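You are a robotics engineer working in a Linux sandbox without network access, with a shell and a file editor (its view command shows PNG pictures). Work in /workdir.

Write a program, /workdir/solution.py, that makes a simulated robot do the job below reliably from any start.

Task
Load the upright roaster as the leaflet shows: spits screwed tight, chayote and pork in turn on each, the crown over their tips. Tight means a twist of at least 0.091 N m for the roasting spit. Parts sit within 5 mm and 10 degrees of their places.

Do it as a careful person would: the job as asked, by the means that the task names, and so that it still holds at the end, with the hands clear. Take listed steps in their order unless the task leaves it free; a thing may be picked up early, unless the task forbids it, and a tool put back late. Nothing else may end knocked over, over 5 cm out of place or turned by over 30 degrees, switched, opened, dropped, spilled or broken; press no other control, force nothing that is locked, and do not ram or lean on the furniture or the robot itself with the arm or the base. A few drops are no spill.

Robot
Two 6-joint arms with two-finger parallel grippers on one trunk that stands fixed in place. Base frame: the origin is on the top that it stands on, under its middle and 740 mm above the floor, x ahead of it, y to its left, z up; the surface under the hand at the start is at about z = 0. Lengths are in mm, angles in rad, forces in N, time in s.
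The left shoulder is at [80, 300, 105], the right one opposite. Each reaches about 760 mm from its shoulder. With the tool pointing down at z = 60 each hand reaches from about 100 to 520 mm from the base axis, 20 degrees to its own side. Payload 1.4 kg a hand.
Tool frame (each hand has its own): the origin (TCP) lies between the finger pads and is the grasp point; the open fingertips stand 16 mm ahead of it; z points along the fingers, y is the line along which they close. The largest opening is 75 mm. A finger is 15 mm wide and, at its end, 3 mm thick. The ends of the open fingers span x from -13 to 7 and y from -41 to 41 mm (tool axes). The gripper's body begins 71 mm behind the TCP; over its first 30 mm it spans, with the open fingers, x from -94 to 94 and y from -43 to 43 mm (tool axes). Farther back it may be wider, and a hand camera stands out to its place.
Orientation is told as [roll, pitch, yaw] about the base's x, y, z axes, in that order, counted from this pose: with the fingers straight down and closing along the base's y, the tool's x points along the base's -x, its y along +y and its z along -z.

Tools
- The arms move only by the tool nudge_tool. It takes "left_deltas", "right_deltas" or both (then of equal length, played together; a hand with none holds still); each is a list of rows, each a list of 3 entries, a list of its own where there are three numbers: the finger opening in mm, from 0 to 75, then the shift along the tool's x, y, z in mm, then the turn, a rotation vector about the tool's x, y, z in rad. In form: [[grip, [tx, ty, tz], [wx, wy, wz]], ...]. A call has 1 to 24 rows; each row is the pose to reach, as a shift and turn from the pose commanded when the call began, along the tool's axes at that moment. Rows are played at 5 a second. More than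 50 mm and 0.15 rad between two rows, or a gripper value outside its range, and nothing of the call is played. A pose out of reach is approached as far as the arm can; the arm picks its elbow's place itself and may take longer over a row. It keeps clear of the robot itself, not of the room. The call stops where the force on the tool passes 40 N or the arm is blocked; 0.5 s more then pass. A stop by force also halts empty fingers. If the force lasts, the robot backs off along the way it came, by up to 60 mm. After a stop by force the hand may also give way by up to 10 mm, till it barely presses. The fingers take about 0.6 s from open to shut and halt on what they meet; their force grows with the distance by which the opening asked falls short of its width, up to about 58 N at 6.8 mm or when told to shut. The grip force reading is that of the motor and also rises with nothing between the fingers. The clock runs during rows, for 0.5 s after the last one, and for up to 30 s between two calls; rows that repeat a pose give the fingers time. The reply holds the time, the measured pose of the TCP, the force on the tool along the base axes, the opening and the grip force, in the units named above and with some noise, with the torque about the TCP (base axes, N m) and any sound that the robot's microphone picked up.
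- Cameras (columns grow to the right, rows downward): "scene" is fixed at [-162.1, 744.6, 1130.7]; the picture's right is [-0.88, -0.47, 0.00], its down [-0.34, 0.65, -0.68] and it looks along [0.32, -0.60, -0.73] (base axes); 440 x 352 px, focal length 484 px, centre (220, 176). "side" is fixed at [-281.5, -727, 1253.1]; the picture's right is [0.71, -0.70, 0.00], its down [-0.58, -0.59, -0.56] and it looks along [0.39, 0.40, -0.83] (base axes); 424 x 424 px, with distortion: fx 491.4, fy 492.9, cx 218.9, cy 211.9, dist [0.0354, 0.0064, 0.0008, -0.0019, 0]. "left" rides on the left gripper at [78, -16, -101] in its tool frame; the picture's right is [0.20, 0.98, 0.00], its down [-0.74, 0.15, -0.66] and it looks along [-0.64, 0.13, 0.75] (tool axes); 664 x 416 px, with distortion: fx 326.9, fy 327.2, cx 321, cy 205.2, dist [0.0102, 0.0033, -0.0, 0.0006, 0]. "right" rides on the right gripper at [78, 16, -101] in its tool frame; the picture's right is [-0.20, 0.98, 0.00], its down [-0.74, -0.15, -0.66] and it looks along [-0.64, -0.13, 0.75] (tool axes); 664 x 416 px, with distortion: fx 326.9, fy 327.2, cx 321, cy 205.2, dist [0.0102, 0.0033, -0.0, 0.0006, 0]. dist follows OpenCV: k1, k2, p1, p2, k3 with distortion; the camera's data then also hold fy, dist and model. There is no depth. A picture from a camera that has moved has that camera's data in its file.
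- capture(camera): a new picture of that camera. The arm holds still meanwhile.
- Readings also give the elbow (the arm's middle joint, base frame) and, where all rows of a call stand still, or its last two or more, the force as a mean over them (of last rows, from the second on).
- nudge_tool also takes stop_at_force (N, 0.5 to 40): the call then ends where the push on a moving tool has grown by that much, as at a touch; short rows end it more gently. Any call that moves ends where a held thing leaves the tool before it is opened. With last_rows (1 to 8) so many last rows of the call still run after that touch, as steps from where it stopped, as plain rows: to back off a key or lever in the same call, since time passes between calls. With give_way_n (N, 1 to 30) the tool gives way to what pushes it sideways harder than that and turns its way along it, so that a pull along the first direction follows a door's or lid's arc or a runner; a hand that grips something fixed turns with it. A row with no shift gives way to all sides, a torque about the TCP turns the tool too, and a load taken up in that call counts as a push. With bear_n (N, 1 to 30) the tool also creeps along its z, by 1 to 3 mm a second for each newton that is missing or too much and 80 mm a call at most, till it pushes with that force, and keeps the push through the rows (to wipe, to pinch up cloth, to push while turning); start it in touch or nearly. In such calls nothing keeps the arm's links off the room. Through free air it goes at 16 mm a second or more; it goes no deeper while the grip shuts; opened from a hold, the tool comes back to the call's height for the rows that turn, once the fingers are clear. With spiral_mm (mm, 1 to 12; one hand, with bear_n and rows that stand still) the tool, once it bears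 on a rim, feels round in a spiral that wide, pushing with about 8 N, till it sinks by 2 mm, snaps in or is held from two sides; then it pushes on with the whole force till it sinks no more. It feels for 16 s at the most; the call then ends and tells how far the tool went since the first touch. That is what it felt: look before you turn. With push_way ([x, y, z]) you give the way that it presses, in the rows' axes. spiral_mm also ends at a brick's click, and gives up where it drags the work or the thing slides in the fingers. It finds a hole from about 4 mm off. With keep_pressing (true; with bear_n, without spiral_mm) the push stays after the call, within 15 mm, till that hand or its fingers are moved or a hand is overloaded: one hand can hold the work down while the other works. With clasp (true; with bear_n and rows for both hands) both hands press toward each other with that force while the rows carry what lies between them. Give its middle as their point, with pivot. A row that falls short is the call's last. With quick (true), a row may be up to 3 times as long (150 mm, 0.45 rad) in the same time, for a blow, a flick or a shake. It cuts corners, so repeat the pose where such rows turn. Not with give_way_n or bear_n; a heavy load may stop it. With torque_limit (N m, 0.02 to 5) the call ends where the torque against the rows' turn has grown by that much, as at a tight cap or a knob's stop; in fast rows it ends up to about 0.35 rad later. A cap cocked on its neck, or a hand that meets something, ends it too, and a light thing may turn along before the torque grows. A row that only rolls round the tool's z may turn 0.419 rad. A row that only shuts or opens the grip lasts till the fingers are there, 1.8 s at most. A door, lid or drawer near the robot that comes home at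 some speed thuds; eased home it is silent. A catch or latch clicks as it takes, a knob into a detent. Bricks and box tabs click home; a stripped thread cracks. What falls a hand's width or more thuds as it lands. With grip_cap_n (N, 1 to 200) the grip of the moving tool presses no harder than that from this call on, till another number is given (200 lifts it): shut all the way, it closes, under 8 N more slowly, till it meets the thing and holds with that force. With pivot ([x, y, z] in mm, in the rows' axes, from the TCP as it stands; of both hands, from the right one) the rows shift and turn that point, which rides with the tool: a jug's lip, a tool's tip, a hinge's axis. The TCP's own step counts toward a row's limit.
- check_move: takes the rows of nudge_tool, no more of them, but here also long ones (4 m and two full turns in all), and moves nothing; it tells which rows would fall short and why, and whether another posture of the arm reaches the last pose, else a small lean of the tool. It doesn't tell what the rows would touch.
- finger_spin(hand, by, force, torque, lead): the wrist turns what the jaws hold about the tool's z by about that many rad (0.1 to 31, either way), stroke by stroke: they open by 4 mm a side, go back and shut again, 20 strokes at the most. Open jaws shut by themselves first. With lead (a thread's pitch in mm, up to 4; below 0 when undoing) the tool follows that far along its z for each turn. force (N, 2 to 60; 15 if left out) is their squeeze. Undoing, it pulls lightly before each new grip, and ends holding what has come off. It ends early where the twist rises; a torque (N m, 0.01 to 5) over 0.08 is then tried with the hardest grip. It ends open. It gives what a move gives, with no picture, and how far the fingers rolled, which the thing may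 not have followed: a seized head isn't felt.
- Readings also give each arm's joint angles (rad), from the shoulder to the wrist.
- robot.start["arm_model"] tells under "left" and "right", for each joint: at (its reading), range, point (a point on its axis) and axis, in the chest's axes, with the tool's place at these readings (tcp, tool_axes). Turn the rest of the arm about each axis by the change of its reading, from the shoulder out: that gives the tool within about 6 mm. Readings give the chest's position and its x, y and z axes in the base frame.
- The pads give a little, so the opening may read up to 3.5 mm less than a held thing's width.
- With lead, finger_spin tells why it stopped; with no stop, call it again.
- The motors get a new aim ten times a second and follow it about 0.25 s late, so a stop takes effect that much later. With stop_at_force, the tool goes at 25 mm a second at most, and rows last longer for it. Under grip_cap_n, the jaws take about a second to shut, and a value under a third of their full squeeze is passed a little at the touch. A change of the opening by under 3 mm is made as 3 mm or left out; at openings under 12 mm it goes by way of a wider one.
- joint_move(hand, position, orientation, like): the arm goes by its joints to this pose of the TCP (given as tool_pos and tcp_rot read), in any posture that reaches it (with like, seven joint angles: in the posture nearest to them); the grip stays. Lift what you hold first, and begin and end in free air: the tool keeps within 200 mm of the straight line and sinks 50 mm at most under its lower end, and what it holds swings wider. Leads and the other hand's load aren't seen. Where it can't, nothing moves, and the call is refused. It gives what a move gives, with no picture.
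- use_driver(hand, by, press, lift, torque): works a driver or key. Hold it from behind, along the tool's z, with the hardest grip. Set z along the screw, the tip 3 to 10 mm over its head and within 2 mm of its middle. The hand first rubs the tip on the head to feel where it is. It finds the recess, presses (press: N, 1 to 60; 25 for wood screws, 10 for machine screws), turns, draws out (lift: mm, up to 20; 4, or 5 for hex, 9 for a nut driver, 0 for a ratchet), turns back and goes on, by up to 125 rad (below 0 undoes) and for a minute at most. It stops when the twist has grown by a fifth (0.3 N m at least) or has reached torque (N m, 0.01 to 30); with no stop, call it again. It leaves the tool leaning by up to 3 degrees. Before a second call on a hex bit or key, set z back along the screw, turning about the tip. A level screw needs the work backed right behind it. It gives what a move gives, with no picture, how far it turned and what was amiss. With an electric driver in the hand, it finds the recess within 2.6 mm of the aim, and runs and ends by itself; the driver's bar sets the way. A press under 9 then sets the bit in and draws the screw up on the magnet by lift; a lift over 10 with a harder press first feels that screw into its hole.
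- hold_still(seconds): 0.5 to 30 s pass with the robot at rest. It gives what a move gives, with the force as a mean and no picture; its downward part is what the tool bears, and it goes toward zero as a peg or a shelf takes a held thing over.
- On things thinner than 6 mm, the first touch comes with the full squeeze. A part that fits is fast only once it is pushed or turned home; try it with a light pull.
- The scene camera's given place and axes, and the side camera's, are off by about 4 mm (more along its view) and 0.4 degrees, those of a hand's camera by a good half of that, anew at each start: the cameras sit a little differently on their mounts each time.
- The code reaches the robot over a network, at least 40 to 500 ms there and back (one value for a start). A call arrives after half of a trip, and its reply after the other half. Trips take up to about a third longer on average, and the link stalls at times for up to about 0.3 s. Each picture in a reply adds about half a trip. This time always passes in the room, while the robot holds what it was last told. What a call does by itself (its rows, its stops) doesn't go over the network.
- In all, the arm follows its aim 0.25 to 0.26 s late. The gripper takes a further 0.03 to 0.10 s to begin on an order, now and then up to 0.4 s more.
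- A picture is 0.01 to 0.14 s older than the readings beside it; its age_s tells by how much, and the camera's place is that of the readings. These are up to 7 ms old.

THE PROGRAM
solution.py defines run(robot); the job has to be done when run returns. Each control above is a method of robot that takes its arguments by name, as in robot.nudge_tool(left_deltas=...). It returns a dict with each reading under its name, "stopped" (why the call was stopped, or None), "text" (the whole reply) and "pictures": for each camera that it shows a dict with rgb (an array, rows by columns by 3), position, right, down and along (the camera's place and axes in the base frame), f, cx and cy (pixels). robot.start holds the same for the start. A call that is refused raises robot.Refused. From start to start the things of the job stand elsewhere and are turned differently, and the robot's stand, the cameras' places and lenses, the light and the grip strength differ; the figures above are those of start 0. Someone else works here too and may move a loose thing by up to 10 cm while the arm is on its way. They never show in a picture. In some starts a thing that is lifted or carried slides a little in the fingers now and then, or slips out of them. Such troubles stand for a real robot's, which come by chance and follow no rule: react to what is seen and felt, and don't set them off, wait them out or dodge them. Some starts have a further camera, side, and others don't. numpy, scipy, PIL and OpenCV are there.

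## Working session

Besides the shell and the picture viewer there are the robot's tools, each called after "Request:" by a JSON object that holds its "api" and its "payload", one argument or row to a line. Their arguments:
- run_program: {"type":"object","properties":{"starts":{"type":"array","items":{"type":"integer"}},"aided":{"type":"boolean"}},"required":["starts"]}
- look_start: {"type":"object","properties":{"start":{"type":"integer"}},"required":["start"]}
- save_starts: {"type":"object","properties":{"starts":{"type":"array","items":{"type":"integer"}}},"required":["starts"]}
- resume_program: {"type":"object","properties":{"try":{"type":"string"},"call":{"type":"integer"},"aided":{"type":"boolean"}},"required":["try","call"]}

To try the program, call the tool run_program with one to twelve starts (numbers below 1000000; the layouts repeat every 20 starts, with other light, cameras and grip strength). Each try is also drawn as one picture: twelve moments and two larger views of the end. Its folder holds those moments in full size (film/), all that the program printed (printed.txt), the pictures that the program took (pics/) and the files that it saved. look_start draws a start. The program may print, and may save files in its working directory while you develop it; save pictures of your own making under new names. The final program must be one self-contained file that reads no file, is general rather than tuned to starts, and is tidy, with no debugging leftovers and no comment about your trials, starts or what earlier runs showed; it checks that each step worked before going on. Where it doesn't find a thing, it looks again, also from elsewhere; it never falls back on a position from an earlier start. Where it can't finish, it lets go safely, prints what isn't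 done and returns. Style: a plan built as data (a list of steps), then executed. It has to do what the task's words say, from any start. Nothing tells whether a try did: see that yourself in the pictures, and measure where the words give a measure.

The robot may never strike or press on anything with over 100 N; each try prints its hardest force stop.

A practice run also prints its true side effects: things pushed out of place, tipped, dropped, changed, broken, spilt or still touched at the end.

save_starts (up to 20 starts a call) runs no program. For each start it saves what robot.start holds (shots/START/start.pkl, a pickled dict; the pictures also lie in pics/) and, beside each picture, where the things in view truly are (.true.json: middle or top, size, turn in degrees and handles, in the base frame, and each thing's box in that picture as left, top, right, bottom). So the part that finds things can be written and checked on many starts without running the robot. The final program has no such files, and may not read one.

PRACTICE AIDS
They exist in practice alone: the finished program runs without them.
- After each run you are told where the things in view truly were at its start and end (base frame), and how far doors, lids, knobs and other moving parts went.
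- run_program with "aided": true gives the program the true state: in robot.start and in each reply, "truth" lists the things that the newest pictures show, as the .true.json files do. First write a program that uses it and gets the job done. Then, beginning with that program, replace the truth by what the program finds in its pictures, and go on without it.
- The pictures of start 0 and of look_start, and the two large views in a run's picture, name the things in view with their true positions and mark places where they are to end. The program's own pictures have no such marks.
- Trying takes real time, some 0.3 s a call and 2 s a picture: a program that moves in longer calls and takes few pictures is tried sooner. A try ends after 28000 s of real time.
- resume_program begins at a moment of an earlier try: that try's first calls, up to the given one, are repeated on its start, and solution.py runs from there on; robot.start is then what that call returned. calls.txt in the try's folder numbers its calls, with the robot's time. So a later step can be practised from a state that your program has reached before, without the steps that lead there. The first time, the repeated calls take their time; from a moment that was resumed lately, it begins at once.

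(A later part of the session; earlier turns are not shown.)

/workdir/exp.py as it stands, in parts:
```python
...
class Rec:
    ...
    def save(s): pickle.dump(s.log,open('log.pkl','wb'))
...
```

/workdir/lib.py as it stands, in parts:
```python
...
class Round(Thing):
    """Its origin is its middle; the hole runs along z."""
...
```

```bash
cd /workdir && cat lg.sh; ./lg.sh 060_start120 16 | cut -c1-200 | tail -80
```

```text
#!/bin/bash
# lg.sh run step [-a]: log from step on
f=$(ls -d /workdir/runs/$1* | tail -1)/log.txt
if [ "$3" = "-a" ]; then sed -n "/=== step $2 /,\$p" $f; else sed -n "/=== step $2 /,\$p" $f | grep -v '^ *[0-9.]* *#[0-9]'; fi | grep -v "< sight_held\|> sight\|> peek\|< peek\|> loose\|> best_\|> settle\|> lower\|stroke_room\|best_turn\|> let_go\|< loose" | sed 's/; the commanded.*//; s/stopped in row/STOP/; s/the force on the tool changed by as much as was asked/touch/; s/{.grip_cap_n.: 200}//; s/nudge //; s/stop_at_force/s/; s/  */ /g; s/ cpu[0-9.]*//; s/fits\///; s/\[ /[/g; s/ \]/]/g' | cut -c1-${W:-170}
3606.7 < take_hold TROUBLE the right hand lost its hold
3606.7 < fetch TROUBLE the right hand lost its hold
3606.7 < slip_on TROUBLE the right hand lost its hold
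3606.7 > recover
3610.1 > follow_roaster
3636.6 < follow_roaster [view2270,view2274,view2279]
3636.6 > look_round [388.2 -83.8 0.]
3665.6 > restock [view2291,view2295,view2299] [388.2 -83.8 0.] 130.00
3665.6 stock pork @[385.5 -90.1 26.4] tilt92 yaw33 share 0.55 vs truth [1.5 0.9 -1.6] tilt90 yaw125
3665.6 < look_round None
3665.6 < recover None
3665.6 > slip_on Pork 0
3665.6 > fetch Pork 0
3665.6 > bring_closer [] {right,left} inf
3665.6 < bring_closer False
3665.6 > set_right [pork @[385.5 -90.1 26.4] tilt92 yaw33] {right,left}
3665.6 < best_spot [1.70,pork @[250. -41.7 20.] tilt90 yaw0]
3665.6 > take_fallen right pork @[385.5 -90.1 26.4] tilt92 yaw33 80
3665.6 > examine right pork @[385.5 -90.1 26.4] tilt92 yaw33 [384.8 -89. 77.3] arr
3675.7 fit 2312_114_pork pork @[384.6 -91.5 26.4] tilt92 yaw36 moved [-0.9 -1.4 0.] turn [0. 0. 2.1] share 0.68 vs truth [0.6 -0.5 -1.6] tilt90 yaw125
3681.3 < settle [0.7 0.1 -1.8]
3686.6 > grasp right pork @[384.6 -91.5 26.4] tilt92 yaw36
3693.5 < grasp TROUBLE the fingers didn't shut on the pork round
3693.5 < take_fallen TROUBLE the fingers didn't shut on the pork round
3693.5 < set_right TROUBLE the fingers didn't shut on the pork round
3693.5 < fetch TROUBLE the fingers didn't shut on the pork round
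3693.5 < slip_on TROUBLE the fingers didn't shut on the pork round
3693.5 > recover
3696.9 > follow_roaster
3720.5 < follow_roaster [view2326,view2330,view2334]
3720.5 > look_round [385.5 -90.1 0.]
3749.1 > restock [view2346,view2350,view2354] [385.5 -90.1 0.] 130.00
3749.1 stock pork @[387.3 -90.2 25.7] tilt93 yaw36 share 0.54 vs truth [2.3 1.8 -2.3] tilt90 yaw128
3749.1 < recover None
3749.1 > slip_on Pork 0
3749.1 > fetch Pork 0
3749.1 > bring_closer [] {right,left} inf
3749.1 < bring_closer False
3749.1 > set_right [pork @[387.3 -90.2 25.7] tilt93 yaw36] {right,left}
3749.1 < best_spot [1.75,pork @[250. -41.7 20.] tilt90 yaw0]
3749.1 > take_fallen right pork @[387.3 -90.2 25.7] tilt93 yaw36 93
3749.1 > examine right pork @[387.3 -90.2 25.7] tilt93 yaw36 [389. -92.5 76.3] arr
3758.1 fit 2367_115_pork pork @[384.5 -91. 25.7] tilt93 yaw39 moved [-2.8 -0.8 0.] turn [0. 0. 3.2] share 0.53 vs truth [-0.5 1. -2.3] tilt90 yaw128
3763.8 < settle [-0.9 -0.8 -0.6]
3769.3 > grasp right pork @[384.5 -91. 25.7] tilt93 yaw39
3776.2 < grasp TROUBLE the fingers didn't shut on the pork round
3776.2 < take_fallen TROUBLE the fingers didn't shut on the pork round
3776.2 < set_right TROUBLE the fingers didn't shut on the pork round
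3776.2 < fetch TROUBLE the fingers didn't shut on the pork round
3776.2 < slip_on TROUBLE the fingers didn't shut on the pork round
3776.2 > recover
3779.8 > follow_roaster
3802.2 < follow_roaster [view2381,view2385,view2389]
3802.2 > look_round [387.3 -90.2 0.]
3831.7 > restock [view2401,view2405,view2409] [387.3 -90.2 0.] 130.00
3831.7 stock pork @[387.1 -90.7 28.] tilt93 yaw41 share 0.60 vs truth [1.1 1.3 0.] tilt90 yaw131
3831.7 < recover None
3831.7 > slip_on Pork 0
3831.7 > fetch Pork 0
3831.7 > bring_closer [] {right,left} inf
3831.7 < bring_closer False
3831.7 > set_right [pork @[387.1 -90.7 28.] tilt93 yaw41] {right,left}
3831.7 < best_spot [1.68,pork @[250. -41.7 20.] tilt90 yaw0]
3831.7 > take_fallen right pork @[387.1 -90.7 28.] tilt93 yaw41 93
3831.7 > examine right pork @[387.1 -90.7 28.] tilt93 yaw41 [389. -92.8 78.7] arr
3841.8 fit 2424_116_pork pork @[386.6 -93.5 28.] tilt93 yaw40 moved [-0.5 -2.9 0.] turn [-0. -0. -1.] share 0.66 vs truth [0.6 -1.5 0.] tilt90 yaw131
3847.4 < settle [-0.3 -0.4 -0.4]
3852.9 > grasp right pork @[386.6 -93.5 28.] tilt93 yaw40
3859.8 < grasp TROUBLE the fingers didn't shut on the pork round
3859.8 < take_fallen TROUBLE the fingers didn't shut on the pork round
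3859.8 < set_right TROUBLE the fingers didn't shut on the pork round
3859.8 < fetch TROUBLE the fingers didn't shut on the pork round
3859.8 < slip_on TROUBLE the fingers didn't shut on the pork round
3859.8 > recover
3863.5 > follow_roaster
3887.2 < follow_roaster [view2438,view2442,view2446]
3887.2 > look_round [387.1 -90.7 0.]
3922.4 > restock [view2458,view2462,view2466] [387.1 -90.7 0.] 130.00
3922.4 stock pork @[387.5 -91.7 27.4] tilt90 yaw47 share 0.53 vs truth [1.5 0.3 -0.6] tilt90 yaw134
3922.4 < recover None
```

```bash
cd /workdir && sed -n 365,445p src/g_job.py; sed -n '/^3675.7\|^ *3675.7/,/3693.5 < grasp/p' runs/060_start120/log.txt | cut -c1-260 | head -40
```

```text
        return sorted(offers, key=cost_of)

    def take_fallen(self, arm, thing, pinch):
        """Look at a fallen thing, bring the fingertips down beside it (to the ground, where that is near) and shut them."""
        self.site = thing.middle
        p, axes = thing.pinches(pinch)
        self.examine(arm, thing, p + 40 * Z, axes)
        p, axes = thing.pinches(pinch)
        arm.opening = thing.PINCH_OPENING
        self.room.go(arm, p + 30 * Z, axes)
        arm.settle(p + 30 * Z, axes, PINCH)
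        high = arm.lower(p, axes, 8.0, 5.0)
        if high is not None:
            if high > 12:
                raise Trouble(f"the fingers met something above the {thing.name}")
            arm.line(arm.pose()[0] + 0.5 * Z)
        self.grasp(arm, thing)

    def beds(self, thing, arm):
        """A lying spit, or a round on its edge, at free level places; those first that suit an arm best."""
        if isinstance(thing, Round):
            turns = rot(np.outer(np.arange(8) * 45 * DEG, Z)) @ rot(90 * DEG * Y)
            return (thing.moved(spot.pos + (ROUND_R + spot.BOTTOM) * Z, axes) for spot in self.spots(thing, [arm]) for axes in turns)
        ground = self.room.ground
        nuts = grid([190, ground.middle - 450], [420, ground.middle + 450], 0, 25).reshape(-1, 3)
        pos, axes = ground.laid_spits(np.repeat(nuts, 12, 0), np.tile(np.arange(12) * 30 * DEG, len(nuts)))
        points = pos[:, None] + np.arange(-10, 131, 20)[:, None] * axes[:, None, :, 2]
        effort = ((apart(points[:, [1, 5]], arm.chain.base) - 300) ** 2).sum(1)
        effort[(np.abs(np.sign(ground.off_boards(points)).sum(1)) < 8) | (apart(points, ground.foot.pos).min(1) < FOOT_R + 30)] = np.inf
        clutter = self.room.clutter([thing])
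        beds = (thing.moved(pos[i], axes[i]) for i in np.argsort(effort) if np.isfinite(effort[i]) and between(balls(points[i], 26), clutter) > 0)
        return itertools.islice(beds, 60)

    def set_right(self, things, onward):
        """Stand a spit on its nut or lay a round flat; failing that, move one to where this can be done. Tells whether there was a way."""
        for _, arm, thing, pinch in sorted(self.pinch_offers(things, True) + self.pinch_offers(things, False), key=cost_of)[::2]:
            p, axes = thing.pinches(pinch)
            if self.allows(arm, p, axes) and self.best_spot(arm, thing, thing.seen_from(p, axes), onward)[0] < DEAR:
                self.take_fallen(arm, thing, pinch)
                arm.lift(40)
                self.put_aside(arm, onward)
                return True
        return False

    def snatch_costs(self, arm, thing, snatch, x):
        """For each snatch, by how many millimetres the hand and the thing come closer to something than they should."""
        p, axes, out = snatch.poses(thing, x)
        shifts, cost = WAY_OUT[:, None, None] * out, np.full(len(x), np.inf)
        q, slack = arm.chain.solve(p + shifts, axes)
        good = (slack.min(0) > 0.02) & (out[:, 2] > 0.5)
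        if good.any():
            clear, own = self.room.gaps_at_work(arm, q[:, good], snatch.opening, [thing])
            clutter = self.room.clutter([thing])
            clutter = clutter[apart(clutter, thing.middle) < 130]
            rub = np.array([between(thing.balls() + np.pad(s, ((0, 0), (0, 1)))[:, None], clutter) for s in shifts[:, good]])
            lack = np.max([8 - clear, -own, min(rub[0, 0], 0) + 3 - rub.min(0)], 0)
            cost[good] = np.maximum(lack, 0) + arm.reluctance(q[0, good]) / 3 + 0.02 / slack[:, good].min(0) + 1 + axes[good, 2, 2]
        return cost

    def best_snatch(self, arm, thing, snatch, near=None):
        """Search a family of snatches, or round one of them. Gives the least cost, and the numbers that go with it."""
        chance = np.random.default_rng(next(self.seed))
        x = chance.uniform(-1, 1, (3000, 7)) * snatch.limits
        _, axes, out = snatch.poses(thing, x)
        x = x[(axes[:, 2, 2] < -0.5) & (out[:, 2] > 0.5)][:400] if near is None else near[None]
        for scale in 0.8 ** np.arange(6):
            if not np.isfinite(costs := self.snatch_costs(arm, thing, snatch, x)).any():
                return np.inf, None
            best = x[np.argsort(costs)[:6]]
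            x = best[chance.choice(len(best), 70)] + scale * snatch.STEPS * chance.normal(size=(70, 7))
            x = np.concatenate([best, x.clip(-snatch.limits, snatch.limits)])
        return costs.min(), best[0]

    def pry_out(self, things, onward):
        """Draw a thing out of a place too cramped for the usual grips, and lay it aside. Tells whether there was a way."""
        offers = [(*self.best_snatch(arm, thing, snatch), arm, thing, snatch)
                  for thing in things[:3] for snatch in thing.SNATCHES for arm in self.arms]
        if not offers or min(offers, key=cost_of)[0] > 19:
            return False
        _, x, arm, thing, snatch = min(offers, key=cost_of)
        roaster, self.site, arm.opening = self.room.roaster, thing.middle, OPEN
3675.7       #2311 nudge r 11  p [ 387.  -108.2   91.2] F [-0.4 -0.8  0.9] Tz 0.04 gap 74.6 0.0  
3675.7      < peek view2312 cpu0.4
3675.7      > sight pork @[385.5 -90.1  26.4] tilt92 yaw33 view2312 [[5,5,0],[0,0,6]]
3675.7       fit fits/2312_114_pork  pork @[384.6 -91.5  26.4] tilt92 yaw36 moved [-0.9 -1.4  0. ] turn [0.  0.  2.1] share 0.68 vs truth [ 0.6 -0.5 -1.6] tilt90 yaw125
3678.7     #2315 nudge r 3  p [ 387.1 -108.6   65.8] F [-0.9  0.   1.8] Tz -0.04 gap 53.8 0.0  
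3678.7     > settle [383.8 -90.4  67.3] arr [ 0.  0. 11.]
3680.0      #2316 nudge r 2  p [ 386.9 -107.3   63.5] F [-1.  -1.3  0. ] Tz -0.03 gap 53.8 0.1  
3681.3      #2317 nudge r 2  p [ 388.6 -107.8   62.9] F [1.6 1.8 0.7] Tz -0.05 gap 53.8 0.1  
3681.3     < settle [ 0.7  0.1 -1.8] cpu0.0
3681.3     > lower [383.8 -90.4  37.3] arr 8.00 5.00
3683.3      #2318 nudge r 5 {'stop_at_force': 11.0} p [ 386.7 -108.5   42.8] F [ 0.3 -0.3  1.1] Tz -0.04 gap 53.8 0.0  
3686.6      #2319 nudge r 12 {'stop_at_force': 8.0} p [ 387.1 -109.3   29.7] F [-0.7 -0.1  0.7] Tz 0.00 gap 53.8 0.0  
3686.6     > grasp right pork @[384.6 -91.5  26.4] tilt92 yaw36
3693.5      #2320 nudge r 6 {'grip_cap_n': 3} p [ 393.3 -104.4   28.2] F [-0.6 -1.3 -1.1] Tz 0.07 gap 29.8 3.9  
3693.5     < grasp TROUBLE the fingers didn't shut on the pork round
3693.5    < take_fallen TROUBLE the fingers didn't shut on the pork round
3693.5   < set_right TROUBLE the fingers didn't shut on the pork round
3693.5  < fetch TROUBLE the fingers didn't shut on the pork round
3693.5 < slip_on TROUBLE the fingers didn't shut on the pork round
3693.5 > recover
3694.8  #2321 nudge r 2 {'grip_cap_n': 200} p [ 390.2 -106.9   28.3] F [2.3 2.1 0.8] Tz 0.01 gap 39.8 0.0  
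3696.9  #2322 nudge r 6  p [ 389.2 -108.6   68.1] F [ 0.  -0.6 -0.5] Tz -0.03 gap 39.6 0.1  
3696.9  > follow_roaster
3701.7   #2325 nudge r 11  p [ 421.7 -249.5  197.4] F [2.  0.8 0.3] Tz 0.02 gap 39.6 0.0  
3706.4   #2329 nudge r 12  p [ 284.6 -203.8  169.4] F [1.9 1.4 0.5] Tz 0.02 gap 39.6 0.1  
3706.4   #2331 check 1 1 right hand would fall short: row 1 (row 1: joint 4 at its end (1 is at the shoulder); short by 97.0 mm and 1.466 rad; another posture of the arm reaches the last pose)
3712.1   #2333 nudge r 17  p [ 337.3 -168.4  263.4] F [ 2.4 -1.   2.1] Tz 0.01 gap 39.6 0.0  
3715.8   #2337 nudge r 7  p [ 441.  -122.9  247. ] F [-4.4  0.  -3.4] Tz 0.03 gap 39.6 0.0  
3720.5   #2341 nudge r 12  p [ 259.9 -158.5  232.3] F [ 0.  -1.   0.9] Tz 0.04 gap 39.6 0.0  
3720.5  < follow_roaster [view2326,view2330,view2334] cpu7.5
3720.5  > look_round [385.5 -90.1   0. ]
3731.3   #2345 nudge r 7  p [ 346.7 -118.1  195.9] F [-2.4 -0.4 -1.3] Tz -0.03 gap 39.6 0.0  
3734.8   #2349 nudge r 6  p [ 380.8 -116.4  259.5] F [-2.7 -0.8 -2.1] Tz -0.02 gap 39.6 0.1  
3738.1   #2353 nudge r 5  p [ 361.9 -154.6  236.2] F [0.  0.7 0.2] Tz -0.02 gap 39.6 0.0  
3743.8   #2357 nudge r 17  p [ 269.6 -145.6  171.2] F [1.8 1.4 1.2] Tz -0.03 gap 39.6 0.1  
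3749.1   #2361 nudge r 15  p [ 491.1 -211.7  204.3] F [-0.2  0.7  0.6] Tz 0.00 gap 39.6 0.1  
3749.1   > restock [view2346,view2350,view2354] [385.5 -90.1   0. ] 130.00
3749.1    stock pork @[387.3 -90.2  25.7] tilt93 yaw36 share 0.54 vs truth [ 2.3  1.8 -2.3] tilt90 yaw128
3749.1 < recover None cpu10.3
3749.1 > slip_on Pork 0
```

```bash
cd /workdir && cat src/c_arm.py
```

```text
# ---------------------------------------------------------------- the arms
def slab(*edges):
    """Corners of a convex piece of the hand, from edges (x, z, least y, greatest y) in tool axes."""
    return np.array([[x, y, z] for x, z, *ys in edges for y in ys], float)


FINGER = (slab((7, 16, 0, 3), (-6, 16, 0, 3), (8, -16, 0, 7), (-43, -16, 0, 7)),
          slab((8, -16, 0, 7), (-43, -16, 0, 7), (9, -54, 0, 26), (9, -68, 0, 26), (-96, -44, 0, 26), (-96, -68, 0, 26)))
SLIDE = slab((8, -60, -48, 48), (-96, -60, -48, 48), (0, -130, -34, 34), (-96, -130, -34, 34))
CAMERA = slab((76, -100, -23, 23), (92, -85, -23, 23), (107, -102, -23, 23), (90, -120, -23, 23))
BRACKET = slab((-15, -104, -14, 14), (-15, -118, -14, 14), (80, -100, -16, 16), (80, -112, -16, 16))
WRIST = slab((-8, -130, -36, 36), (-80, -130, -36, 36), (-8, -270, -36, 36), (-80, -270, -36, 36))
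LEAST_REACH = 150.0
HAND_BALLS = np.array([[-10, 0, -20], [-45, -25, -65], [-45, 25, -65], [-44, 0, -110], [20, 0, -110], [80, 0, -105]])


def fingers(gap):
    return [(part + gap / 2 * Y) * [1, side, 1] for side in (-1, 1) for part in FINGER]


@lru_cache(maxsize=None)
def hand_shape(gap, side):
    """The hand's convex pieces as (lowest corner, highest corner, faces), and points on their edges."""
    parts = fingers(gap) + [SLIDE, WRIST] + [part @ rot(side * 11.6 * DEG * Z) for part in (CAMERA, BRACKET)]
    hulls = [(part.min(0), part.max(0), np.unique(ConvexHull(part).equations.round(4), axis=0)) for part in parts]
    blades = [part[2:4] + t * (part[6:8] - part[2:4]) for part in parts[0:4:2] for t in (0.25, 0.5, 0.75)]
    return hulls, np.concatenate(parts + blades)


class Chain:
    """An arm's kinematics; all methods take whole batches of postures."""

    def __init__(self, model, chest, chest_axes):
        self.at, self.range = np.array(model["at"])[JOINTS], np.array(model["range"])[JOINTS]
        self.points = np.array(model["point"])[JOINTS] @ chest_axes + chest
        self.axes = unit(np.array(model["axis"])[JOINTS] @ chest_axes)
        self.tcp = np.array(model["tcp"]) @ chest_axes + chest
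        self.tool = orthonormal((np.array(model["tool_axes"]) @ chest_axes).T)

    @property
    def base(self):
        return self.points[0]

    def bent(self, offsets, tilt, shift, about):
        """This chain with its joints' zeros off and its base tilted, so placed that at one posture its TCP is off by a shift."""
        chain, turn = copy.copy(self), rot([*tilt, 0])
        chain.at, chain.axes, chain.tool = self.at - offsets, self.axes @ turn.T, turn @ self.tool
        chain.range = np.clip(self.range - offsets[:, None], self.range[:, :1], self.range[:, 1:])
        move = self.pose(about)[0] + shift - turn @ self.pose(about + offsets)[0]
        chain.points, chain.tcp = self.points @ turn.T + move, turn @ self.tcp + move
        return chain

    def links(self, q):
        """TCP, tool axes, and each joint's axis and point."""
        q = np.asarray(q, float)
        turns = rot(self.axes * (q - self.at)[..., None])
        m, t = np.broadcast_to(np.eye(3), q.shape[:-1] + (3, 3)), np.zeros(q.shape[:-1] + (3,))
        axes, points = [], []
        for i in range(6):
            axes.append(m @ self.axes[i])
            points.append(m @ self.points[i] + t)
            m = m @ turns[..., i, :, :]
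            t = points[-1] - m @ self.points[i]
        return m @ self.tcp + t, m @ self.tool, np.stack(axes, -2), np.stack(points, -2)

    def pose(self, q):
        return self.links(q)[:2]

    def guess(self, p, axes):
        wrist = p + axes @ (self.tool.T @ (self.points[5] - self.tcp))
        swing = bearing(wrist - self.base)
        q = np.tile([0.0, 0.3, 1.5, 1.0, np.pi / 2, 0.0], swing.shape + (1,))
        q[..., 0] = self.at[0] + np.sign(self.axes[0, 2]) * (swing - bearing(self.points[5] - self.base))
        closing = np.einsum("...ij,...i->...j", rot(swing[..., None] * Z), axes[..., 1])
        q[..., 5] = np.sign(self.axes[5, 2]) * wrap(bearing(closing) - np.pi / 2)
        return q

    def solve(self, p, axes, q=None):
        """Postures for tool poses, and the slack of each (below 0: out of reach)."""
        shape = np.broadcast_shapes(np.shape(p)[:-1], np.shape(axes)[:-2])
        p, axes = np.broadcast_to(p, shape + (3,)).reshape(-1, 3), np.broadcast_to(axes, shape + (3, 3)).reshape(-1, 3, 3)
        q = self.guess(p, axes) if q is None else np.array(np.broadcast_to(q, shape + (6,))).reshape(-1, 6)
        busy = np.arange(len(q))
        for _ in range(20):
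            tcp, now, a, o = self.links(q[busy])
            error = np.concatenate([p[busy] - tcp, 200 * rotvec(axes[busy] @ np.swapaxes(now, 1, 2))], 1)
            jt = np.concatenate([np.cross(a, tcp[:, None] - o), 200 * a], 2)
            step = np.linalg.solve(jt @ np.swapaxes(jt, 1, 2) + 20 * np.eye(6), jt @ error[..., None])[..., 0]
            q[busy] += step / np.maximum(1, np.abs(step).max(1, keepdims=True) / 0.5)
            busy = busy[norm(error) > 0.1]
            if not len(busy):
                break
        slack = self.slack(q)
        slack[busy] = -1.0
        return q.reshape(shape + (6,)), slack.reshape(shape)

    def slack(self, q):
        """About how many radians postures stay from the joints' ends, from full stretch and from the first axis."""
        _, _, a, o = self.links(q)
        ends = np.minimum(q - self.range[:, 0], self.range[:, 1] - q) - [0, 0, 0.2, 0, 0, 0]
        stretch = norm(np.diff(self.points[1:4], axis=0)).sum() - norm(o[:, 3] - o[:, 1]) - 7
        reach = np.sum(np.cross(a[:, 1], Z) * (o[:, 4] - self.base), 1) - LEAST_REACH
        return np.minimum(ends.min(1), np.minimum(stretch, reach) / 400)


class Arm:
    """One arm. Postures are joint readings; the chain turns them into true poses, the nominal chain into read ones."""

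    LAG = np.array([0.05, 0.16, 0.13, 0.46, 0.48, 0.48]) * DEG

    def __init__(self, link, name):
        self.link, self.name = link, name
        self.side = 1 if name == "left" else -1
        start = link.reading
        self.chain = self.nominal = Chain(start["arm_model"][name], np.array(start["chest position"]), np.array(start["chest axes"]))
        self.lens = View(start["pictures"][name])
        self.seat = self.nominal_seat = self.chain.tool.T @ (self.lens.pos - self.chain.tcp), self.chain.tool.T @ self.lens.axes
        self.gain, self.aim, self.sag = None, self.q, np.zeros(6)
        self.opening, self.held, self.shunned = OPEN, None, []
        self.parked = self.chain.solve(at_height(self.chain.base + [130, self.side * 190, 0], 150), tool_axes(self.side * 55 * DEG, 15 * DEG))[0]

    def read(self, key):
        return np.array(self.link.reading[f"{self.name}_{key}"], float)

    @property
    def q(self):
        roll, pitch, yaw = self.read("tcp_rot")
        axes = rot(yaw * Z) @ rot(pitch * Y) @ rot(roll * X) @ DOWN
        return self.nominal.solve(self.read("tool_pos"), axes, self.read("joint angles")[JOINTS])[0]

    @property
    def gap(self):
        return float(self.read("finger_gap"))

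    @property
    def post(self):
        """Balls round the arm's first joint."""
        return balls(at_height(self.chain.base, 0) + np.outer([20, 55, 100], Z), [46.0, 52.0, 48.0])

    @property
    def load(self):
        """Balls round what the hand holds, in tool axes."""
        return NOTHING if self.held is None else self.held.balls()

    @property
    def loaded(self):
        """Whether the fingers still feel what they took."""
        return self.held is not None and abs(self.gap - self.held.width) < 5 and self.read("finger_force") > 1

    def pose(self):
        return self.chain.pose(self.q)

    def posture(self, p, axes, near):
        q, slack = self.chain.solve(p, axes, near)
        if np.min(slack) < -0.013:
            raise Trouble(f"the {self.name} hand doesn't reach there")
        return q

    def reluctance(self, q):
        """A cost for postures like those in which something has just gone wrong."""
        return sum(8 * np.exp(-(norm(q - bad) / 0.3) ** 2) for bad in self.shunned)

    def body(self, q=None, hand=True):
        """Balls round the arm's links."""
        p, axes, _, joints = self.chain.links(self.q if q is None else q)
        t = np.linspace(0, 1, 7)[:, None]
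        links = [joints[..., i, None, :] * (1 - t) + joints[..., i + 1, None, :] * t for i in (1, 2)]
        if hand:
            links += [joints[..., 4:, :], p[..., None, :] + HAND_BALLS @ np.swapaxes(axes, -1, -2)]
        centres = np.concatenate(links, -2)
        return np.concatenate([centres, np.full(centres.shape[:-1] + (1,), 46.0)], -1)

    def camera(self, p, axes):
        """The hand camera's place and axes for a tool pose."""
        return p + axes @ self.seat[0], axes @ self.seat[1]

    def place(self, view):
        """Put a picture of this hand where the calibration says that it was taken."""
        view.tool = self.chain.pose(view.q)
        view.pos, view.axes = self.camera(*view.tool)

    def look(self):
        view = View(self.link.picture(self.name), self.gain)
        axes = view.axes @ self.nominal_seat[1].T
        view.q = self.nominal.solve(view.pos - axes @ self.nominal_seat[0], axes, self.q)[0]
        view.gap = self.gap
        view.free = self.finger_mask(view.gap)
        self.place(view)
        return view

    def finger_mask(self, gap):
        """1 where the camera sees past its own gripper."""
        free = np.ones(self.lens.raw.shape[:2], np.uint8)
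        for part in fingers(gap) + [SLIDE]:
            cv2.fillConvexPoly(free, cv2.convexHull(np.int32(np.round(self.lens.pixel((part - self.seat[0]) @ self.seat[1])))), 0)
        return cv2.erode(free, np.ones((7, 7), np.uint8))

    def rows(self, postures):
        """Postures as shifts and turns from the command; the turns run on past a half turn."""
        (p0, axes0), (p, axes) = self.nominal.pose(self.aim), self.nominal.pose(postures)
        turns = rotvec(axes0.T @ axes)
        for before, turn in zip(turns, turns[1:]):
            turn -= 2 * np.pi * unit(turn) * (norm(turn - before) > np.pi)
        return [[float(self.opening), a.tolist(), b.tolist()] for a, b in zip((p - p0) @ axes0, turns)]

    def check(self, postures):
        return self.link.call("check_move", **{self.name + "_deltas": self.rows(postures)})["text"]

    def admits(self, q):
        """Whether the robot's guard against meeting itself admits a posture."""
        return "no clear posture" not in self.check(q[None])

    def passes(self, path):
        """Whether that guard lets the arm go along a path."""
        return "would meet" not in self.check(path[np.linspace(0, len(path) - 1, 25).astype(int)[1:]])

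    def send(self, rows, **options):
        """Play rows. Tells whether a stop that was asked for ended them early."""
        reply = self.link.call("nudge_tool", **{self.name + "_deltas": rows}, **options)
        why = str(reply["stopped"] or "")
        if "left the tool" in why:
            self.aim = self.q
            raise Slipped(f"the {self.name} hand lost its hold")
        if why or "out of reach" in reply["text"]:
            self.rest()
            if "robot's body" in why or "would meet" in reply["text"]:
                self.shunned.append(self.aim)
                raise NoWay(f"the {self.name} arm came too near the rest of the robot")
            if "asked" not in why:
                raise Trouble(f"the {self.name} hand was stopped: {why or 'out of reach'}")
        return bool(why)

    def play(self, postures, **options):
        """Send postures as rows. A light hold may be taken for lost while the fingers still feel it; then the rows go on."""
        lo, hi = self.chain.range.T
        postures, alarms = np.clip(postures, lo + 0.003, hi - 0.003), 0
        while len(postures):
            part = postures[:24]
            try:
                if self.send(self.rows(part), **options):
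                    return True
                self.aim, postures = part[-1], postures[24:]
            except Slipped:
                alarms += 1
                if alarms > 6 or not self.loaded:
                    raise
                postures = postures[np.argmin(norm(part - self.aim)):]
        if self.held is not None and not self.loaded:
            raise Slipped(f"the {self.held.name} is no longer in the {self.name} hand")
        return False

    def follow(self, postures, step=35.0, **options):
        """Play postures, filled in so that no row is too long."""
        rows = [self.aim]
        for q in postures:
            (p0, p1), (a0, a1) = self.chain.pose(np.array([rows[-1], q]))
            n = max(norm(p1 - p0) / step, norm(rotvec(a0.T @ a1)) / 0.12, np.abs(q - rows[-1]).max() / 0.12, 1)
            while True:
                line = np.linspace(rows[-1], q, int(np.ceil(n)) + 1)
                p, axes = self.chain.pose(line)
                if norm(np.diff(p, axis=0)).max() < 48 and norm(rotvec(np.swapaxes(axes[:-1], 1, 2) @ axes[1:])).max() < 0.145:
                    break
                n += 1
            rows.extend(line[1:])
        return self.play(rows[1:], **options)

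    def trace(self, p, axes, rest=1, **options):
        """Lead the tool through close poses, each joint's aim ahead by what its friction holds back."""
        path = [self.q]
        for i in range(0, len(p), 10):
            path.extend(self.posture(p[i:i + 10], axes[i:i + 10], path[-1]))
        path = path[1:] + self.sag + self.LAG * np.tanh(np.diff(path, axis=0) / (0.03 * DEG))
        return self.follow(list(path) + [path[-1]] * rest, step=45.0, **options)

    def line(self, p, axes=None, step=8.0, **options):
        p0, axes0 = self.pose()
        turn = np.zeros(3) if axes is None else rotvec(axes0.T @ axes)
        n = int(np.ceil(max(norm(p - p0) / step, norm(turn) / 0.08, 1)))
        t = np.arange(1, n + 1)[:, None] / n
        return self.trace(p0 + t * (p - p0), axes0 @ rot(t * turn), **options)

    def settle(self, p, axes, point=np.zeros(3), within=1.0):
        """In free air, creep onto a pose till a point of the tool is close to where it should be; its height matters less."""
        for creep in range(6):
            now, now_axes = self.pose()
            error = now + now_axes @ point - p - axes @ point
            if norm(error * [1, 1, 0.25]) < within + 0.1 * creep:
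                break
            if creep:
                self.sag = np.clip(self.sag + 0.4 * (self.posture(p, axes, self.q) - self.q), -DEG, DEG)
            self.line(p + np.clip(error[2], -1.5, 1.5) * (creep > 0) * Z, axes, step=4.0)
        return error

    def lower(self, p, axes, early=6.0, beyond=6.0, force=8.0, up=Z):
        """Go down to a pose and a little beyond it, feeling for a touch. Tells how far above the pose it came; None without one.

        The joints' friction stops the hand too, but only a touch stops it twice at one height.
        """
        heights = [np.inf]
        while len(heights) < 10:
            far = (self.pose()[0] - p) @ up > early + 2 and len(heights) == 1
            if not (far and self.line(p + early * up, axes, step=5.0, rest=0, stop_at_force=force + 3)
                    or self.line(p - beyond * up, axes, step=1.2, stop_at_force=force)):
                return None
            heights.append((self.pose()[0] - p) @ up)
            if heights[-2] - heights[-1] < 1.0:
                break
        return heights[-1]

    def lift(self, rise):
        """Go straight up, as far as the arm can."""
        p, axes = self.pose()
        rises = np.linspace(0, rise, 12)
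        slack = self.chain.solve(p + np.outer(rises, Z), axes, self.q)[1]
        self.line(p + rises[np.cumprod(slack > min(slack[0], 0.005) - 0.002).sum() - 1] * Z)

    def rest(self):
        """Make the pose that the hand has reached its command."""
        self.aim = self.q
        with contextlib.suppress(Trouble):
            self.link.call("joint_move", hand=self.name, position=self.read("tool_pos").tolist(),
                           orientation=self.read("tcp_rot").tolist(), like=self.read("joint angles").tolist())

    def work_fingers(self, openings, newtons=200):
        self.opening = openings[-1]
        self.send([[float(opening), [0, 0, 0], [0, 0, 0]] for opening in openings], grip_cap_n=newtons)

    def grip(self, opening, newtons=200):
        """Open or shut the fingers where they stand; gives the gap."""
        self.work_fingers([opening] * (2 if opening > self.gap else 6), newtons)
        return self.gap


class Link:
    """The robot, with its newest readings."""

    def __init__(self, robot):
        self.robot, self.reading = robot, dict(robot.start)

    def call(self, control, **arguments):
        try:
            reply = getattr(self.robot, control)(**arguments)
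        except self.robot.Refused as refusal:
            raise Trouble(f"{control} was refused: {refusal}") from None
        self.reading.update({k: v for k, v in reply.items() if k != "pictures"})
        return reply

    def picture(self, camera):
        return self.call("capture", camera=camera)["pictures"][camera]
```

```bash
cd /workdir && cat src/d_parts.py | head -330
```

```text
# ---------------------------------------------------------------- the parts' shapes
def balls(centres, radius):
    centres = np.reshape(centres, (-1, 3))
    return np.column_stack([centres, np.broadcast_to(radius, len(centres))])


def between(a, b):
    """The gap between two sets of balls."""
    return np.min(norm(a[..., None, :3] - b[:, :3]) - a[..., None, 3] - b[:, 3], axis=(-1, -2), initial=np.inf)


def stroke(a, b, count, weight=1.0):
    """Points along a straight edge, with tangents as long as each point counts."""
    a, b = np.array(a, float), np.array(b, float)
    return a + (b - a) * (np.arange(count)[:, None] + 0.5) / count, np.tile(weight * (b - a) / count, (count, 1))


def hoop(centre, radius, count, weight=1.0):
    out = heading(np.arange(count) * 2 * np.pi / count)
    return centre + radius * out, np.cross(Z, out) * weight * radius * 2 * np.pi / count


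def flanks(eye, radius, low, high, count):
    """The two lines that a cylinder round z shows to each eye."""
    spread = np.arccos(np.minimum(radius / apart(eye, 0 * Z), 1))
    points, tangents = stroke(low * Z, high * Z, count)
    return [(points + radius * heading(bearing(eye) + side * spread)[:, None], -side * tangents) for side in (-1, 1)]


def drum(eye, radius, low, high, count=24, rounded=0.0):
    """The edges that a solid cylinder shows; with rounded rims, only its outline."""
    radius, low, high = radius - rounded, low + rounded, high - rounded
    found = flanks(eye, radius, low, high, count // 6)
    for height, up in ((low, -1), (high, 1)):
        points, tangents = hoop(height * Z, radius, count)
        wall, face = eye[:, :2] @ points[:, :2].T > radius ** 2, up * (eye[:, 2:] - height) > 0
        seen = up * (1.0 * wall - face) if rounded else wall | face
        found.append((points, tangents * seen[..., None]))
    return [(p + rounded * unit(np.cross(t, p - eye[:, None])), t) for p, t in found]


def grips(heights, pitches, best_pitch, yaws=(0,), leans=(0,)):
    """Ways to hold a thing round its axis: the pads' heights, the tool's axes, and a cost for each."""
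    height, yaw, pitch, lean = (a.ravel() for a in np.meshgrid(heights, yaws, pitches, leans))
    cost = ((pitch - best_pitch) / 20) ** 2 + ((height - heights[0]) / 30) ** 2 + (yaw / 40) ** 2 + (lean / 4) ** 2
    return height, tool_axes(yaw * DEG, pitch * DEG, lean * DEG), cost


def pinch_table(places, yaws, pitches):
    """Ways to pinch a thing whose axis lies level: the place along that, and the tool's yaw, pitch and roll."""
    return np.array(list(itertools.product(places, yaws, pitches, range(-21, 22, 7))), float).T


class Snatch:
    """A family of fingertip grips for cramped places, each with a straight way out.

    Seven numbers pick one: the turn round the thing's axis, the closing line's slant, the swing about that line,
    the way out's angle to the fingers, and the shift of the pinched point.
    """

    STEPS = np.array([7 * DEG, 5 * DEG, 7 * DEG, 10 * DEG, 2, 2, 2])

    def __init__(self, opening, slant, leeway, height, shifts):
        self.opening, self.slant, self.height = opening, slant * DEG, height
        self.limits = np.array([4, leeway * DEG, 4, 60 * DEG, *shifts])

    def poses(self, thing, x):
        """Tool poses, with the direction that leads out from each."""
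        turn, slant, swing, away = np.moveaxis(x[..., :4, None], -2, 0)
        frame = thing.axes @ rot(turn * Z)
        axes = frame @ rot((self.slant + slant) * X) @ rot(swing * Y)
        point = thing.pos + np.einsum("...ij,...j->...i", frame, x[..., 4:] + self.height * Z)
        return point - axes @ PINCH, axes, -(axes @ rot(away * Y))[..., 2]


class Thing:
    """A rigid part. Its kind gives its shape, in its own axes: balls that cover it and the edges that an eye sees."""

    EDGES, PARTS, PINCHES, SNATCHES, LEAST, share = "all_edges", (), np.zeros((4, 0)), (), 0.27, 1.0

    def __init__(self, pos, axes=np.eye(3)):
        self.pos, self.axes = np.array(pos, float), np.array(axes, float)

    def at(self, local):
        return self.pos + np.asarray(local, float) @ self.axes.T

    def moved(self, pos, axes):
        thing = copy.copy(self)
        thing.pos, thing.axes = pos, axes
        return thing

    def seen_from(self, p, axes):
        return self.moved((self.pos - p) @ axes, axes.T @ self.axes)

    def carried_by(self, p, axes):
        return self.moved(p + axes @ self.pos, axes @ self.axes)

    def adopt(self, other):
        self.pos, self.axes = other.pos, other.axes

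    def balls(self):
        return balls(self.at(self.BALLS[:, :3]), self.BALLS[:, 3])

    def bounds(self):
        """Points a little outside the thing."""
        centres, radii = self.balls()[:, :3], self.BALLS[:, 3:]
        return centres + (radii + 3) * unit(centres - self.middle)

    @property
    def middle(self):
        return self.at(self.BALLS[:, :3].mean(0))

    @property
    def tilt(self):
        return np.arccos(np.clip(self.axes[2, 2], -1, 1))

    @property
    def upright(self):
        return self.tilt < 45 * DEG

    @property
    def width(self):
        """The gap between the fingers, for a held thing."""
        return self.WIDTH

    @property
    def unwieldy(self):
        """Whether a thing is so held that the hand can't set it right."""
        return False

    def righted(self):
        """How a held thing comes to stand between the fingers, when it is let go on the ground."""
        return self

    def has_its_colour(self, view):
        """Bare metal has none to go by."""
        return True

    def shows_in(self, views):
        """Whether pictures show the thing where it should be; its height is the least sure."""
        found = fit(self, views, freedoms(*self.PLAY_IN_PLACE))
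        coloured = np.mean([found.has_its_colour(view) for view in views]) > 0.5
        return found.share > self.LEAST and norm((found.pos - self.pos) / self.LEEWAY) < 1 and coloured

    @property
    def doubt(self):
        """A cost for going after a thing that the pictures barely bore out."""
        return 60 * max(self.LEAST + 0.09 - self.share, 0)

    @property
    def play(self):
        """How far off its pose may be when the hand comes for it."""
        return self.PLAY

    def holds(self, held=None):
        """Tool poses for each way to hold the thing (or for the way it is held), at each turn in which it looks the same."""
        turns = self.axes @ rot(np.outer(np.arange(self.TURNS) * 2 * np.pi / self.TURNS, Z))
        if held is not None:
            axes = turns[None] @ held.axes.T
            return self.pos - axes @ held.pos, axes
        height, axes, _ = self.GRIPS
        axes = turns @ axes[:, None]
        return self.at(np.outer(height, Z))[:, None] - axes @ PAD, axes

    def pinches(self, chosen=slice(None)):
        """Tool poses that have the thing between the fingertips, when its axis lies level."""
        along, yaw, pitch, roll = self.PINCHES[:, chosen, None]
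        axes = rot(roll * DEG * self.axes[:, 2]) @ tool_axes(bearing(self.axes[:, 2]) + yaw[..., 0] * DEG, pitch[..., 0] * DEG)
        return self.at(along * Z) - axes @ PINCH, axes

    def pinch_costs(self, to_right):
        """For each pinch, how ill it suits setting the thing right, or else only moving it."""
        _, yaw, _, roll = self.PINCHES
        return np.where((yaw % 180 == 0) == to_right, (roll / 14) ** 2 + (0 if to_right else 7), np.inf)


class Round(Thing):
    """Its origin is its middle; the hole runs along z."""

    EDGES, TURNS, BOTTOM, TOP = "colour_edges", 24, -ROUND_H / 2, ROUND_H / 2
    WIDTH, OPENING, SQUEEZE, LIFT, HOVER = 39.0, 54.0, 3, 28.0, 10.0
    PLAY, PLAY_IN_HAND, PLAY_IN_PLACE = ((5, 5, 0), (0, 0, 0)), ((3, 0.7, 1.5), (1.5, 4, 0)), ((2, 2, 4), (0, 0, 0))
    LEEWAY = 9, 9, 18
    GRIPS = grips([0.0], range(-30, 41, 5), 10)
    SNATCHES = Snatch(48.0, 0, 12, 0, (3, 0, 2.5)), Snatch(28.0, 90, 8, 0, (8, 8, 0)), Snatch(28.0, -90, 8, 0, (8, 8, 0))
    PINCHES, PINCH_OPENING = pinch_table([0], [0, 90, 180, 270], [-30, -22, -14, -7, 14, 22, 30, 38]), OPENING
    BALLS = np.concatenate([balls(circle(0 * Z, 12.5, n=10), 8.5), balls(0 * Z, 8.5)])

    @property
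    def play(self):
        return self.PLAY if self.upright else ((5, 5, 0), (0, 0, 6))

    @property
    def width(self):
        return ROUND_H if self.unwieldy else self.WIDTH

    @property
    def unwieldy(self):
        return abs(self.axes[1, 2]) > 0.7

    def righted(self):
        if self.unwieldy:
            return self
        axes = self.axes @ rot(np.pi * X * (self.axes[2, 2] > 0))
        pitch = np.arctan2(-axes[0, 2], -axes[2, 2])
        swing = np.clip(pitch, -33 * DEG, 45 * DEG) - pitch
        edge = self.pos + self.BOTTOM * axes[:, 2] + ROUND_R * np.sign(swing) * unit(np.cross(axes[:, 2], Y))
        return self.moved(edge + rot(swing * Y) @ (self.pos - edge), rot(swing * Y) @ axes)

    def edges(self, eye):
        mouth, tangents = hoop(0 * Z, HOLE_R - 0.3, 12, 1.5)
        return drum(eye, ROUND_R, self.BOTTOM, self.TOP, 30, 3.0) + [(mouth + np.sign(eye[:, None, 2:]) * 7.5 * Z, tangents)]

    def has_its_colour(self, view):
        uv = view.project(self.at(np.concatenate([circle(self.TOP * Z, r) for r in (9, 13, 17)])))
        shown = {kind: view.sample(np.float32(kind.colour(view)), uv)[view.shows(uv)].sum() for kind in (Chayote, Pork)}
        return shown[type(self)] > max(12, 0.6 * sum(shown.values()))


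class Chayote(Round):
    name = "chayote round"

    @staticmethod
    def colour(view):
        return (view.red < 0.07 + 0.1 * view.blue) & (view.blue < np.where(view.grey > 215, -0.1, -0.2))


class Pork(Round):
    name = "pork round"

    @staticmethod
    def colour(view):
        return (view.red + 0.6 * view.blue > 0.2) & (view.blue > -0.17) & (view.red > 0.2)


class Nut(Thing):
    """A spit's lower end. The hand leans so that the rod passes between its slide and its camera."""

    name, LEAST, TURNS = "nut", 0.2, 36
    WIDTH, OPENING, SQUEEZE, LIFT = 27.5, 42.0, 200, 18.0
    PLAY = (2.5, 2.5, 0), (0, 0, 0)
    GRIPS = grips([14.0], [-15, -19, -23], -19, leans=[0, -4, 4, -8, 8])
    BALLS = np.concatenate([balls(circle(z * Z, 8, n=6), 7.0) for z in (7, 15)])

    def edges(self, eye):
        return drum(eye, NUT_R - 0.3, 0.3, NUT_H - 0.3)


class Facets(Nut):
    def edges(self, eye):
        points, tangents = stroke(2 * Z, 17 * Z, 2)
        return [(points + NUT_R * heading(bearing(eye) + a * DEG)[:, None], tangents) for a in range(-50, 51, 20)]


class Rod(Thing):
    BALLS = balls(np.outer(np.arange(25, 110, 6), Z), 3.5)

    def edges(self, eye, low=NUT_H + 2):
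        return flanks(eye, ROD_R, low, SPIT_L - 5, 12) + flanks(eye, ROD_R / 2, SPIT_L - 4, SPIT_L, 2)


class Spit(Thing):
    """Its origin is the middle of the nut's underside; z runs to the tip."""

    name, PARTS, LEAST = "spit", (Nut, Rod, Facets), 0.24
    TURNS, BOTTOM, TOP = 36, 0.0, SPIT_L
    WIDTH, OPENING, SQUEEZE, LIFT = 6.0, 24.0, 200, 50.0
    PLAY, PLAY_IN_HAND = ((5, 5, 0), (0, 0, 0)), ((1.5, 0.5, 1), (1, 2, 0))
    GRIPS = grips([80.0, 68.0, 56.0, 92.0], range(-10, 36, 5), 0)
    PINCHES, PINCH_OPENING = pinch_table([92, 80, 66, 46], [0, 180], range(-30, 41, 5)), 20.0
    SNATCHES = (Snatch(16.0, 0, 8, 76, (0, 0, 22)),)
    STEEPEST, ROCK = 62 * DEG, 17 * DEG
    BALLS = np.concatenate([Nut.BALLS, Rod.BALLS])

    def edges(self, eye):
        return [edge for part in self.PARTS for edge in part.edges(self, eye)]

    @property
    def play(self):
        return self.PLAY if self.upright else ((5, 5, 3), (0, 0, 3))

    @property
    def lean(self):
        """How far a held spit still leans when the hand has swung it as near to upright as it can."""
        return max(np.pi - self.tilt - self.STEEPEST, 0.0)

    @property
    def unwieldy(self):
        return self.lean > self.ROCK

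    def righted(self):
        if self.unwieldy:
            return self
        hinge = unit(np.cross(Z, self.axes[:, 2]))
        edge, turn = self.pos + NUT_R * np.cross(self.axes[:, 2], hinge), rot(self.lean * hinge)
        return self.moved(edge + turn @ (self.pos - edge), turn @ self.axes)

    def pinch_costs(self, to_right):
        along, _, pitch, roll = self.PINCHES
        lean = np.arccos(-self.pinches()[1][..., 2] @ self.axes[:, 2]) - self.STEEPEST
        ease = np.maximum(lean / (7 * DEG), 0) ** 2 + ((along - 82) / 10) ** 2 if to_right else 7 + (pitch / 18) ** 2 + np.abs(along - 60) / 20
        return np.where((lean < self.ROCK) == to_right, ease + (roll / 7) ** 2, np.inf)


class Crown(Thing):
    """Its origin is the middle of its underside; one eye lies along x."""

    name, TURNS, BOTTOM, TOP = "crown", 3, 0.0, KNOB_Z
    WIDTH, OPENING, SQUEEZE, LIFT, HOVER = 23.5, 40.0, 30, 30.0, 16.0
    PLAY, PLAY_IN_HAND, PLAY_IN_PLACE = ((5, 5, 2), (0, 0, 3)), ((2, 0.7, 2), (1, 3, 3)), ((2, 2, 3), (0, 0, 2))
    LEEWAY = 9, 9, 9
    GRIPS = grips([21.0], range(-10, 31, 5), 10, yaws=range(-45, 61, 15))
    BALLS = np.concatenate([balls(circle(2 * Z, r, n=3), 6.0) for r in (16, 26, 36)] + [balls([[0, 0, 8], [0, 0, 20]], 13)]
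                           + [balls(circle(eye, 8, n=6), 4.5) for eye in circle(3 * Z, STUD_CIRCLE, n=3)])

    def edges(self, eye):
        middle = STUD_CIRCLE * X + CROWN_H * Z
        arm = [hoop(middle, 12, 14), hoop(middle, 4.4, 10, 1.5)] + [stroke([18, y, 5], [40, y, 5], 3) for y in (-6.2, 6.2)]
        turns = rot(np.outer(np.arange(3) * 120 * DEG, Z))
        return drum(eye, KNOB_R, 16, KNOB_Z, 18, 2.0) + [(p @ turn.T, t @ turn.T) for turn in turns for p, t in arm]


class Roaster(Thing):
    """The foot with what has been put on it. Its origin is on the table; the first stud lies along x."""

    name, LEAST, PLAY = "roaster", 0.2, ((3, 3, 0), (0, 0, 1.5))
    STUDS = circle(FLOOR_Z * Z, STUD_CIRCLE, n=3)
    BALLS = balls(circle(15 * Z, FOOT_R - 6, n=60), 8.0)

    def __init__(self, pos, yaw=0.0):
```

```bash
cd /workdir && ls runs/060_start120/ | head; ls runs/060_start120/fits | grep -E "^(2312|2367|2424)"; ls runs/060_start120/pics | grep -E "^(231|232)"; python3 -c "
import lib
print(lib.Round.PINCHES[:,[80,93]])"
```

```text
calls.txt
ck_0000.pkl
ck_0183.pkl
ck_0257.pkl
ck_0325.pkl
ck_0398.pkl
ck_0464.pkl
ck_0579.pkl
ck_0643.pkl
ck_0705.pkl
2312_114_pork .pkl
2367_115_pork .pkl
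2424_116_pork .pkl
2312_right.json
2312_right.png
2317_right.json
2317_right.png
2321_right.json
2321_right.png
2326_right.json
2326_right.png
[[ 0.  0.]
 [90. 90.]
 [-7. 22.]
 [ 0. -7.]]
```

```bash
cd /workdir && python3 -c "
from PIL import Image
ims=[Image.open(f'runs/060_start120/pics/{n}_right.png') for n in (2312,2317,2321,2326)]
m=Image.new('RGB',(1328,832))
for i,im in enumerate(ims): m.paste(im,(664*(i%2),416*(i//2)))
m.save('/tmp/m.png')"
```

```text
(no output)
```

View /tmp/m.png

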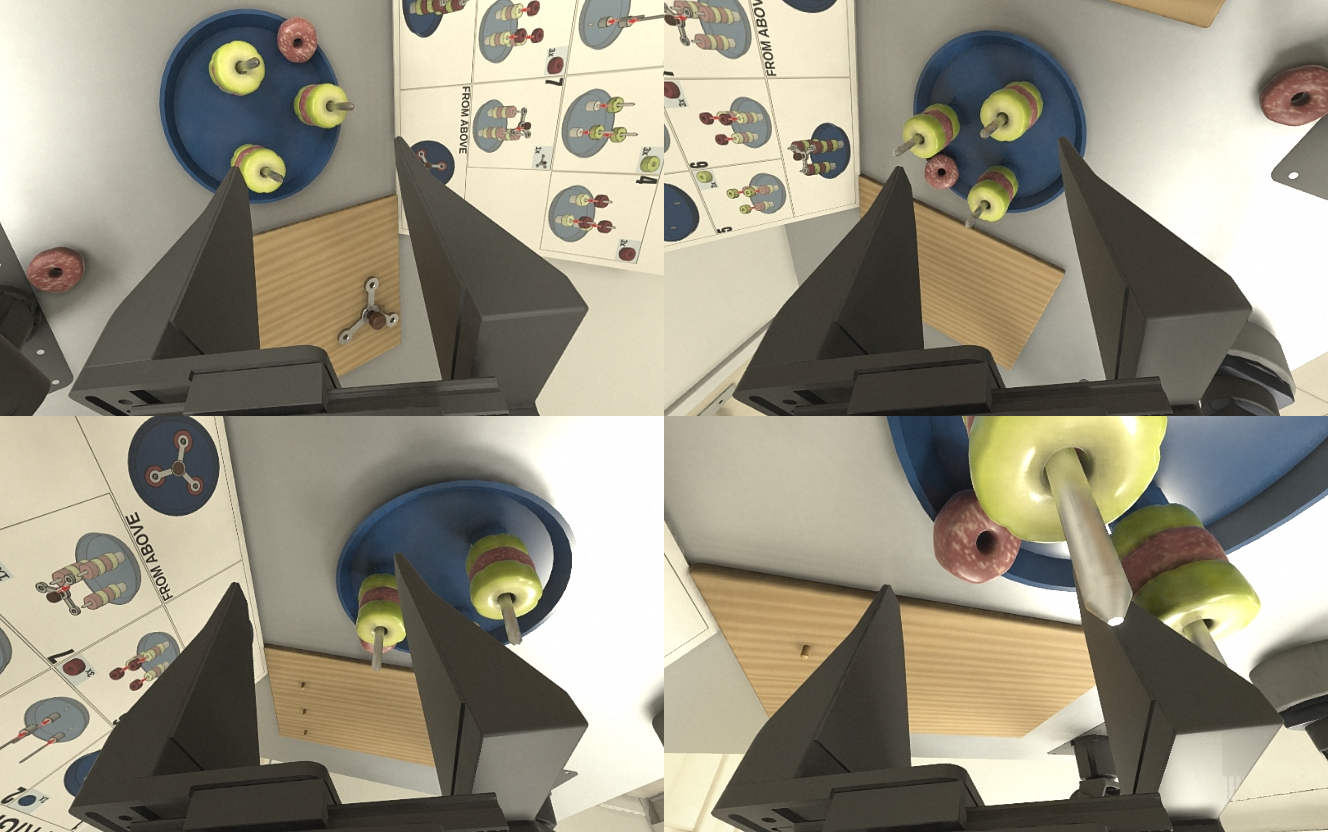

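```bash
cd /workdir && grep -n " 367[0-9]\.\| 369[0-9]\.\| 370[0-9]\.\| 375[0-9]\." runs/060_start120/calls.txt | head -20; head -3 runs/060_start120/calls.txt; tail -3 runs/060_start120/calls.txt; ls runs/060_start120/pics | tail -4
```

```text
2309:2309 3672.2 s check_move
2310:2310 3672.6 s check_move
2311:2311 3675.7 s nudge_tool
2312:2312 3676.1 s capture
2313:2313 3676.8 s check_move
2314:2314 3677.2 s check_move
2315:2315 3678.7 s nudge_tool
2320:2320 3693.5 s nudge_tool
2321:2321 3694.8 s nudge_tool
2322:2322 3696.9 s nudge_tool
2323:2323 3698.2 s check_move
2324:2324 3698.6 s check_move
2325:2325 3701.7 s nudge_tool
2326:2326 3702.1 s capture
2327:2327 3702.7 s check_move
2328:2328 3703.1 s check_move
2329:2329 3706.4 s nudge_tool
2330:2330 3706.8 s capture
2331:2331 3707.4 s check_move
2332:2332 3707.8 s check_move
1 1.0 s joint_move
2 2.1 s joint_move
3 2.5 s check_move
2473 3919.5 s nudge_tool
2474 3922.4 s nudge_tool
2475 3922.8 s capture
995_right.json
995_right.png
999_right.json
999_right.png
```

```bash
cd /workdir && ls runs/060_start120/pics | grep png | sed 's/_.*//' | sort -n | tail -50 | tr '\n' ' '; echo; grep capture runs/060_start120/calls.txt | tail -50 | awk '{print $1}' | tr '\n' ' '
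```

```text
2304 2308 2312 2317 2321 2326 2332 2349 2353 2358 2362 2366 2370 2374 2378 2382 2386 2391 2405 2409 2413 2418 2422 2426 2430 2434 2438 2442 2447 2461 2465 2469 2473 2477 2481 2485 2489 2493 2497 2504 2518 2522 2526 2530 2534 2538 2542 2546 2551 2556 
2225 2229 2233 2238 2242 2247 2253 2270 2274 2279 2283 2287 2291 2295 2299 2303 2307 2312 2326 2330 2334 2338 2342 2346 2350 2354 2358 2362 2367 2381 2385 2389 2393 2397 2401 2405 2409 2413 2417 2424 2438 2442 2446 2450 2454 2458 2462 2466 2470 2475 
```

```bash
cd /workdir && python3 -c "
from PIL import Image
import glob
ims=[Image.open(glob.glob(f'runs/060_start120/pics/{n}_*.png')[0]) for n in (2391,2409,2447,2504)]
m=Image.new('RGB',(1328,832))
for i,im in enumerate(ims): m.paste(im,(664*(i%2),416*(i//2)))
m.save('/tmp/m.png')"
```

```text
(no output)
```

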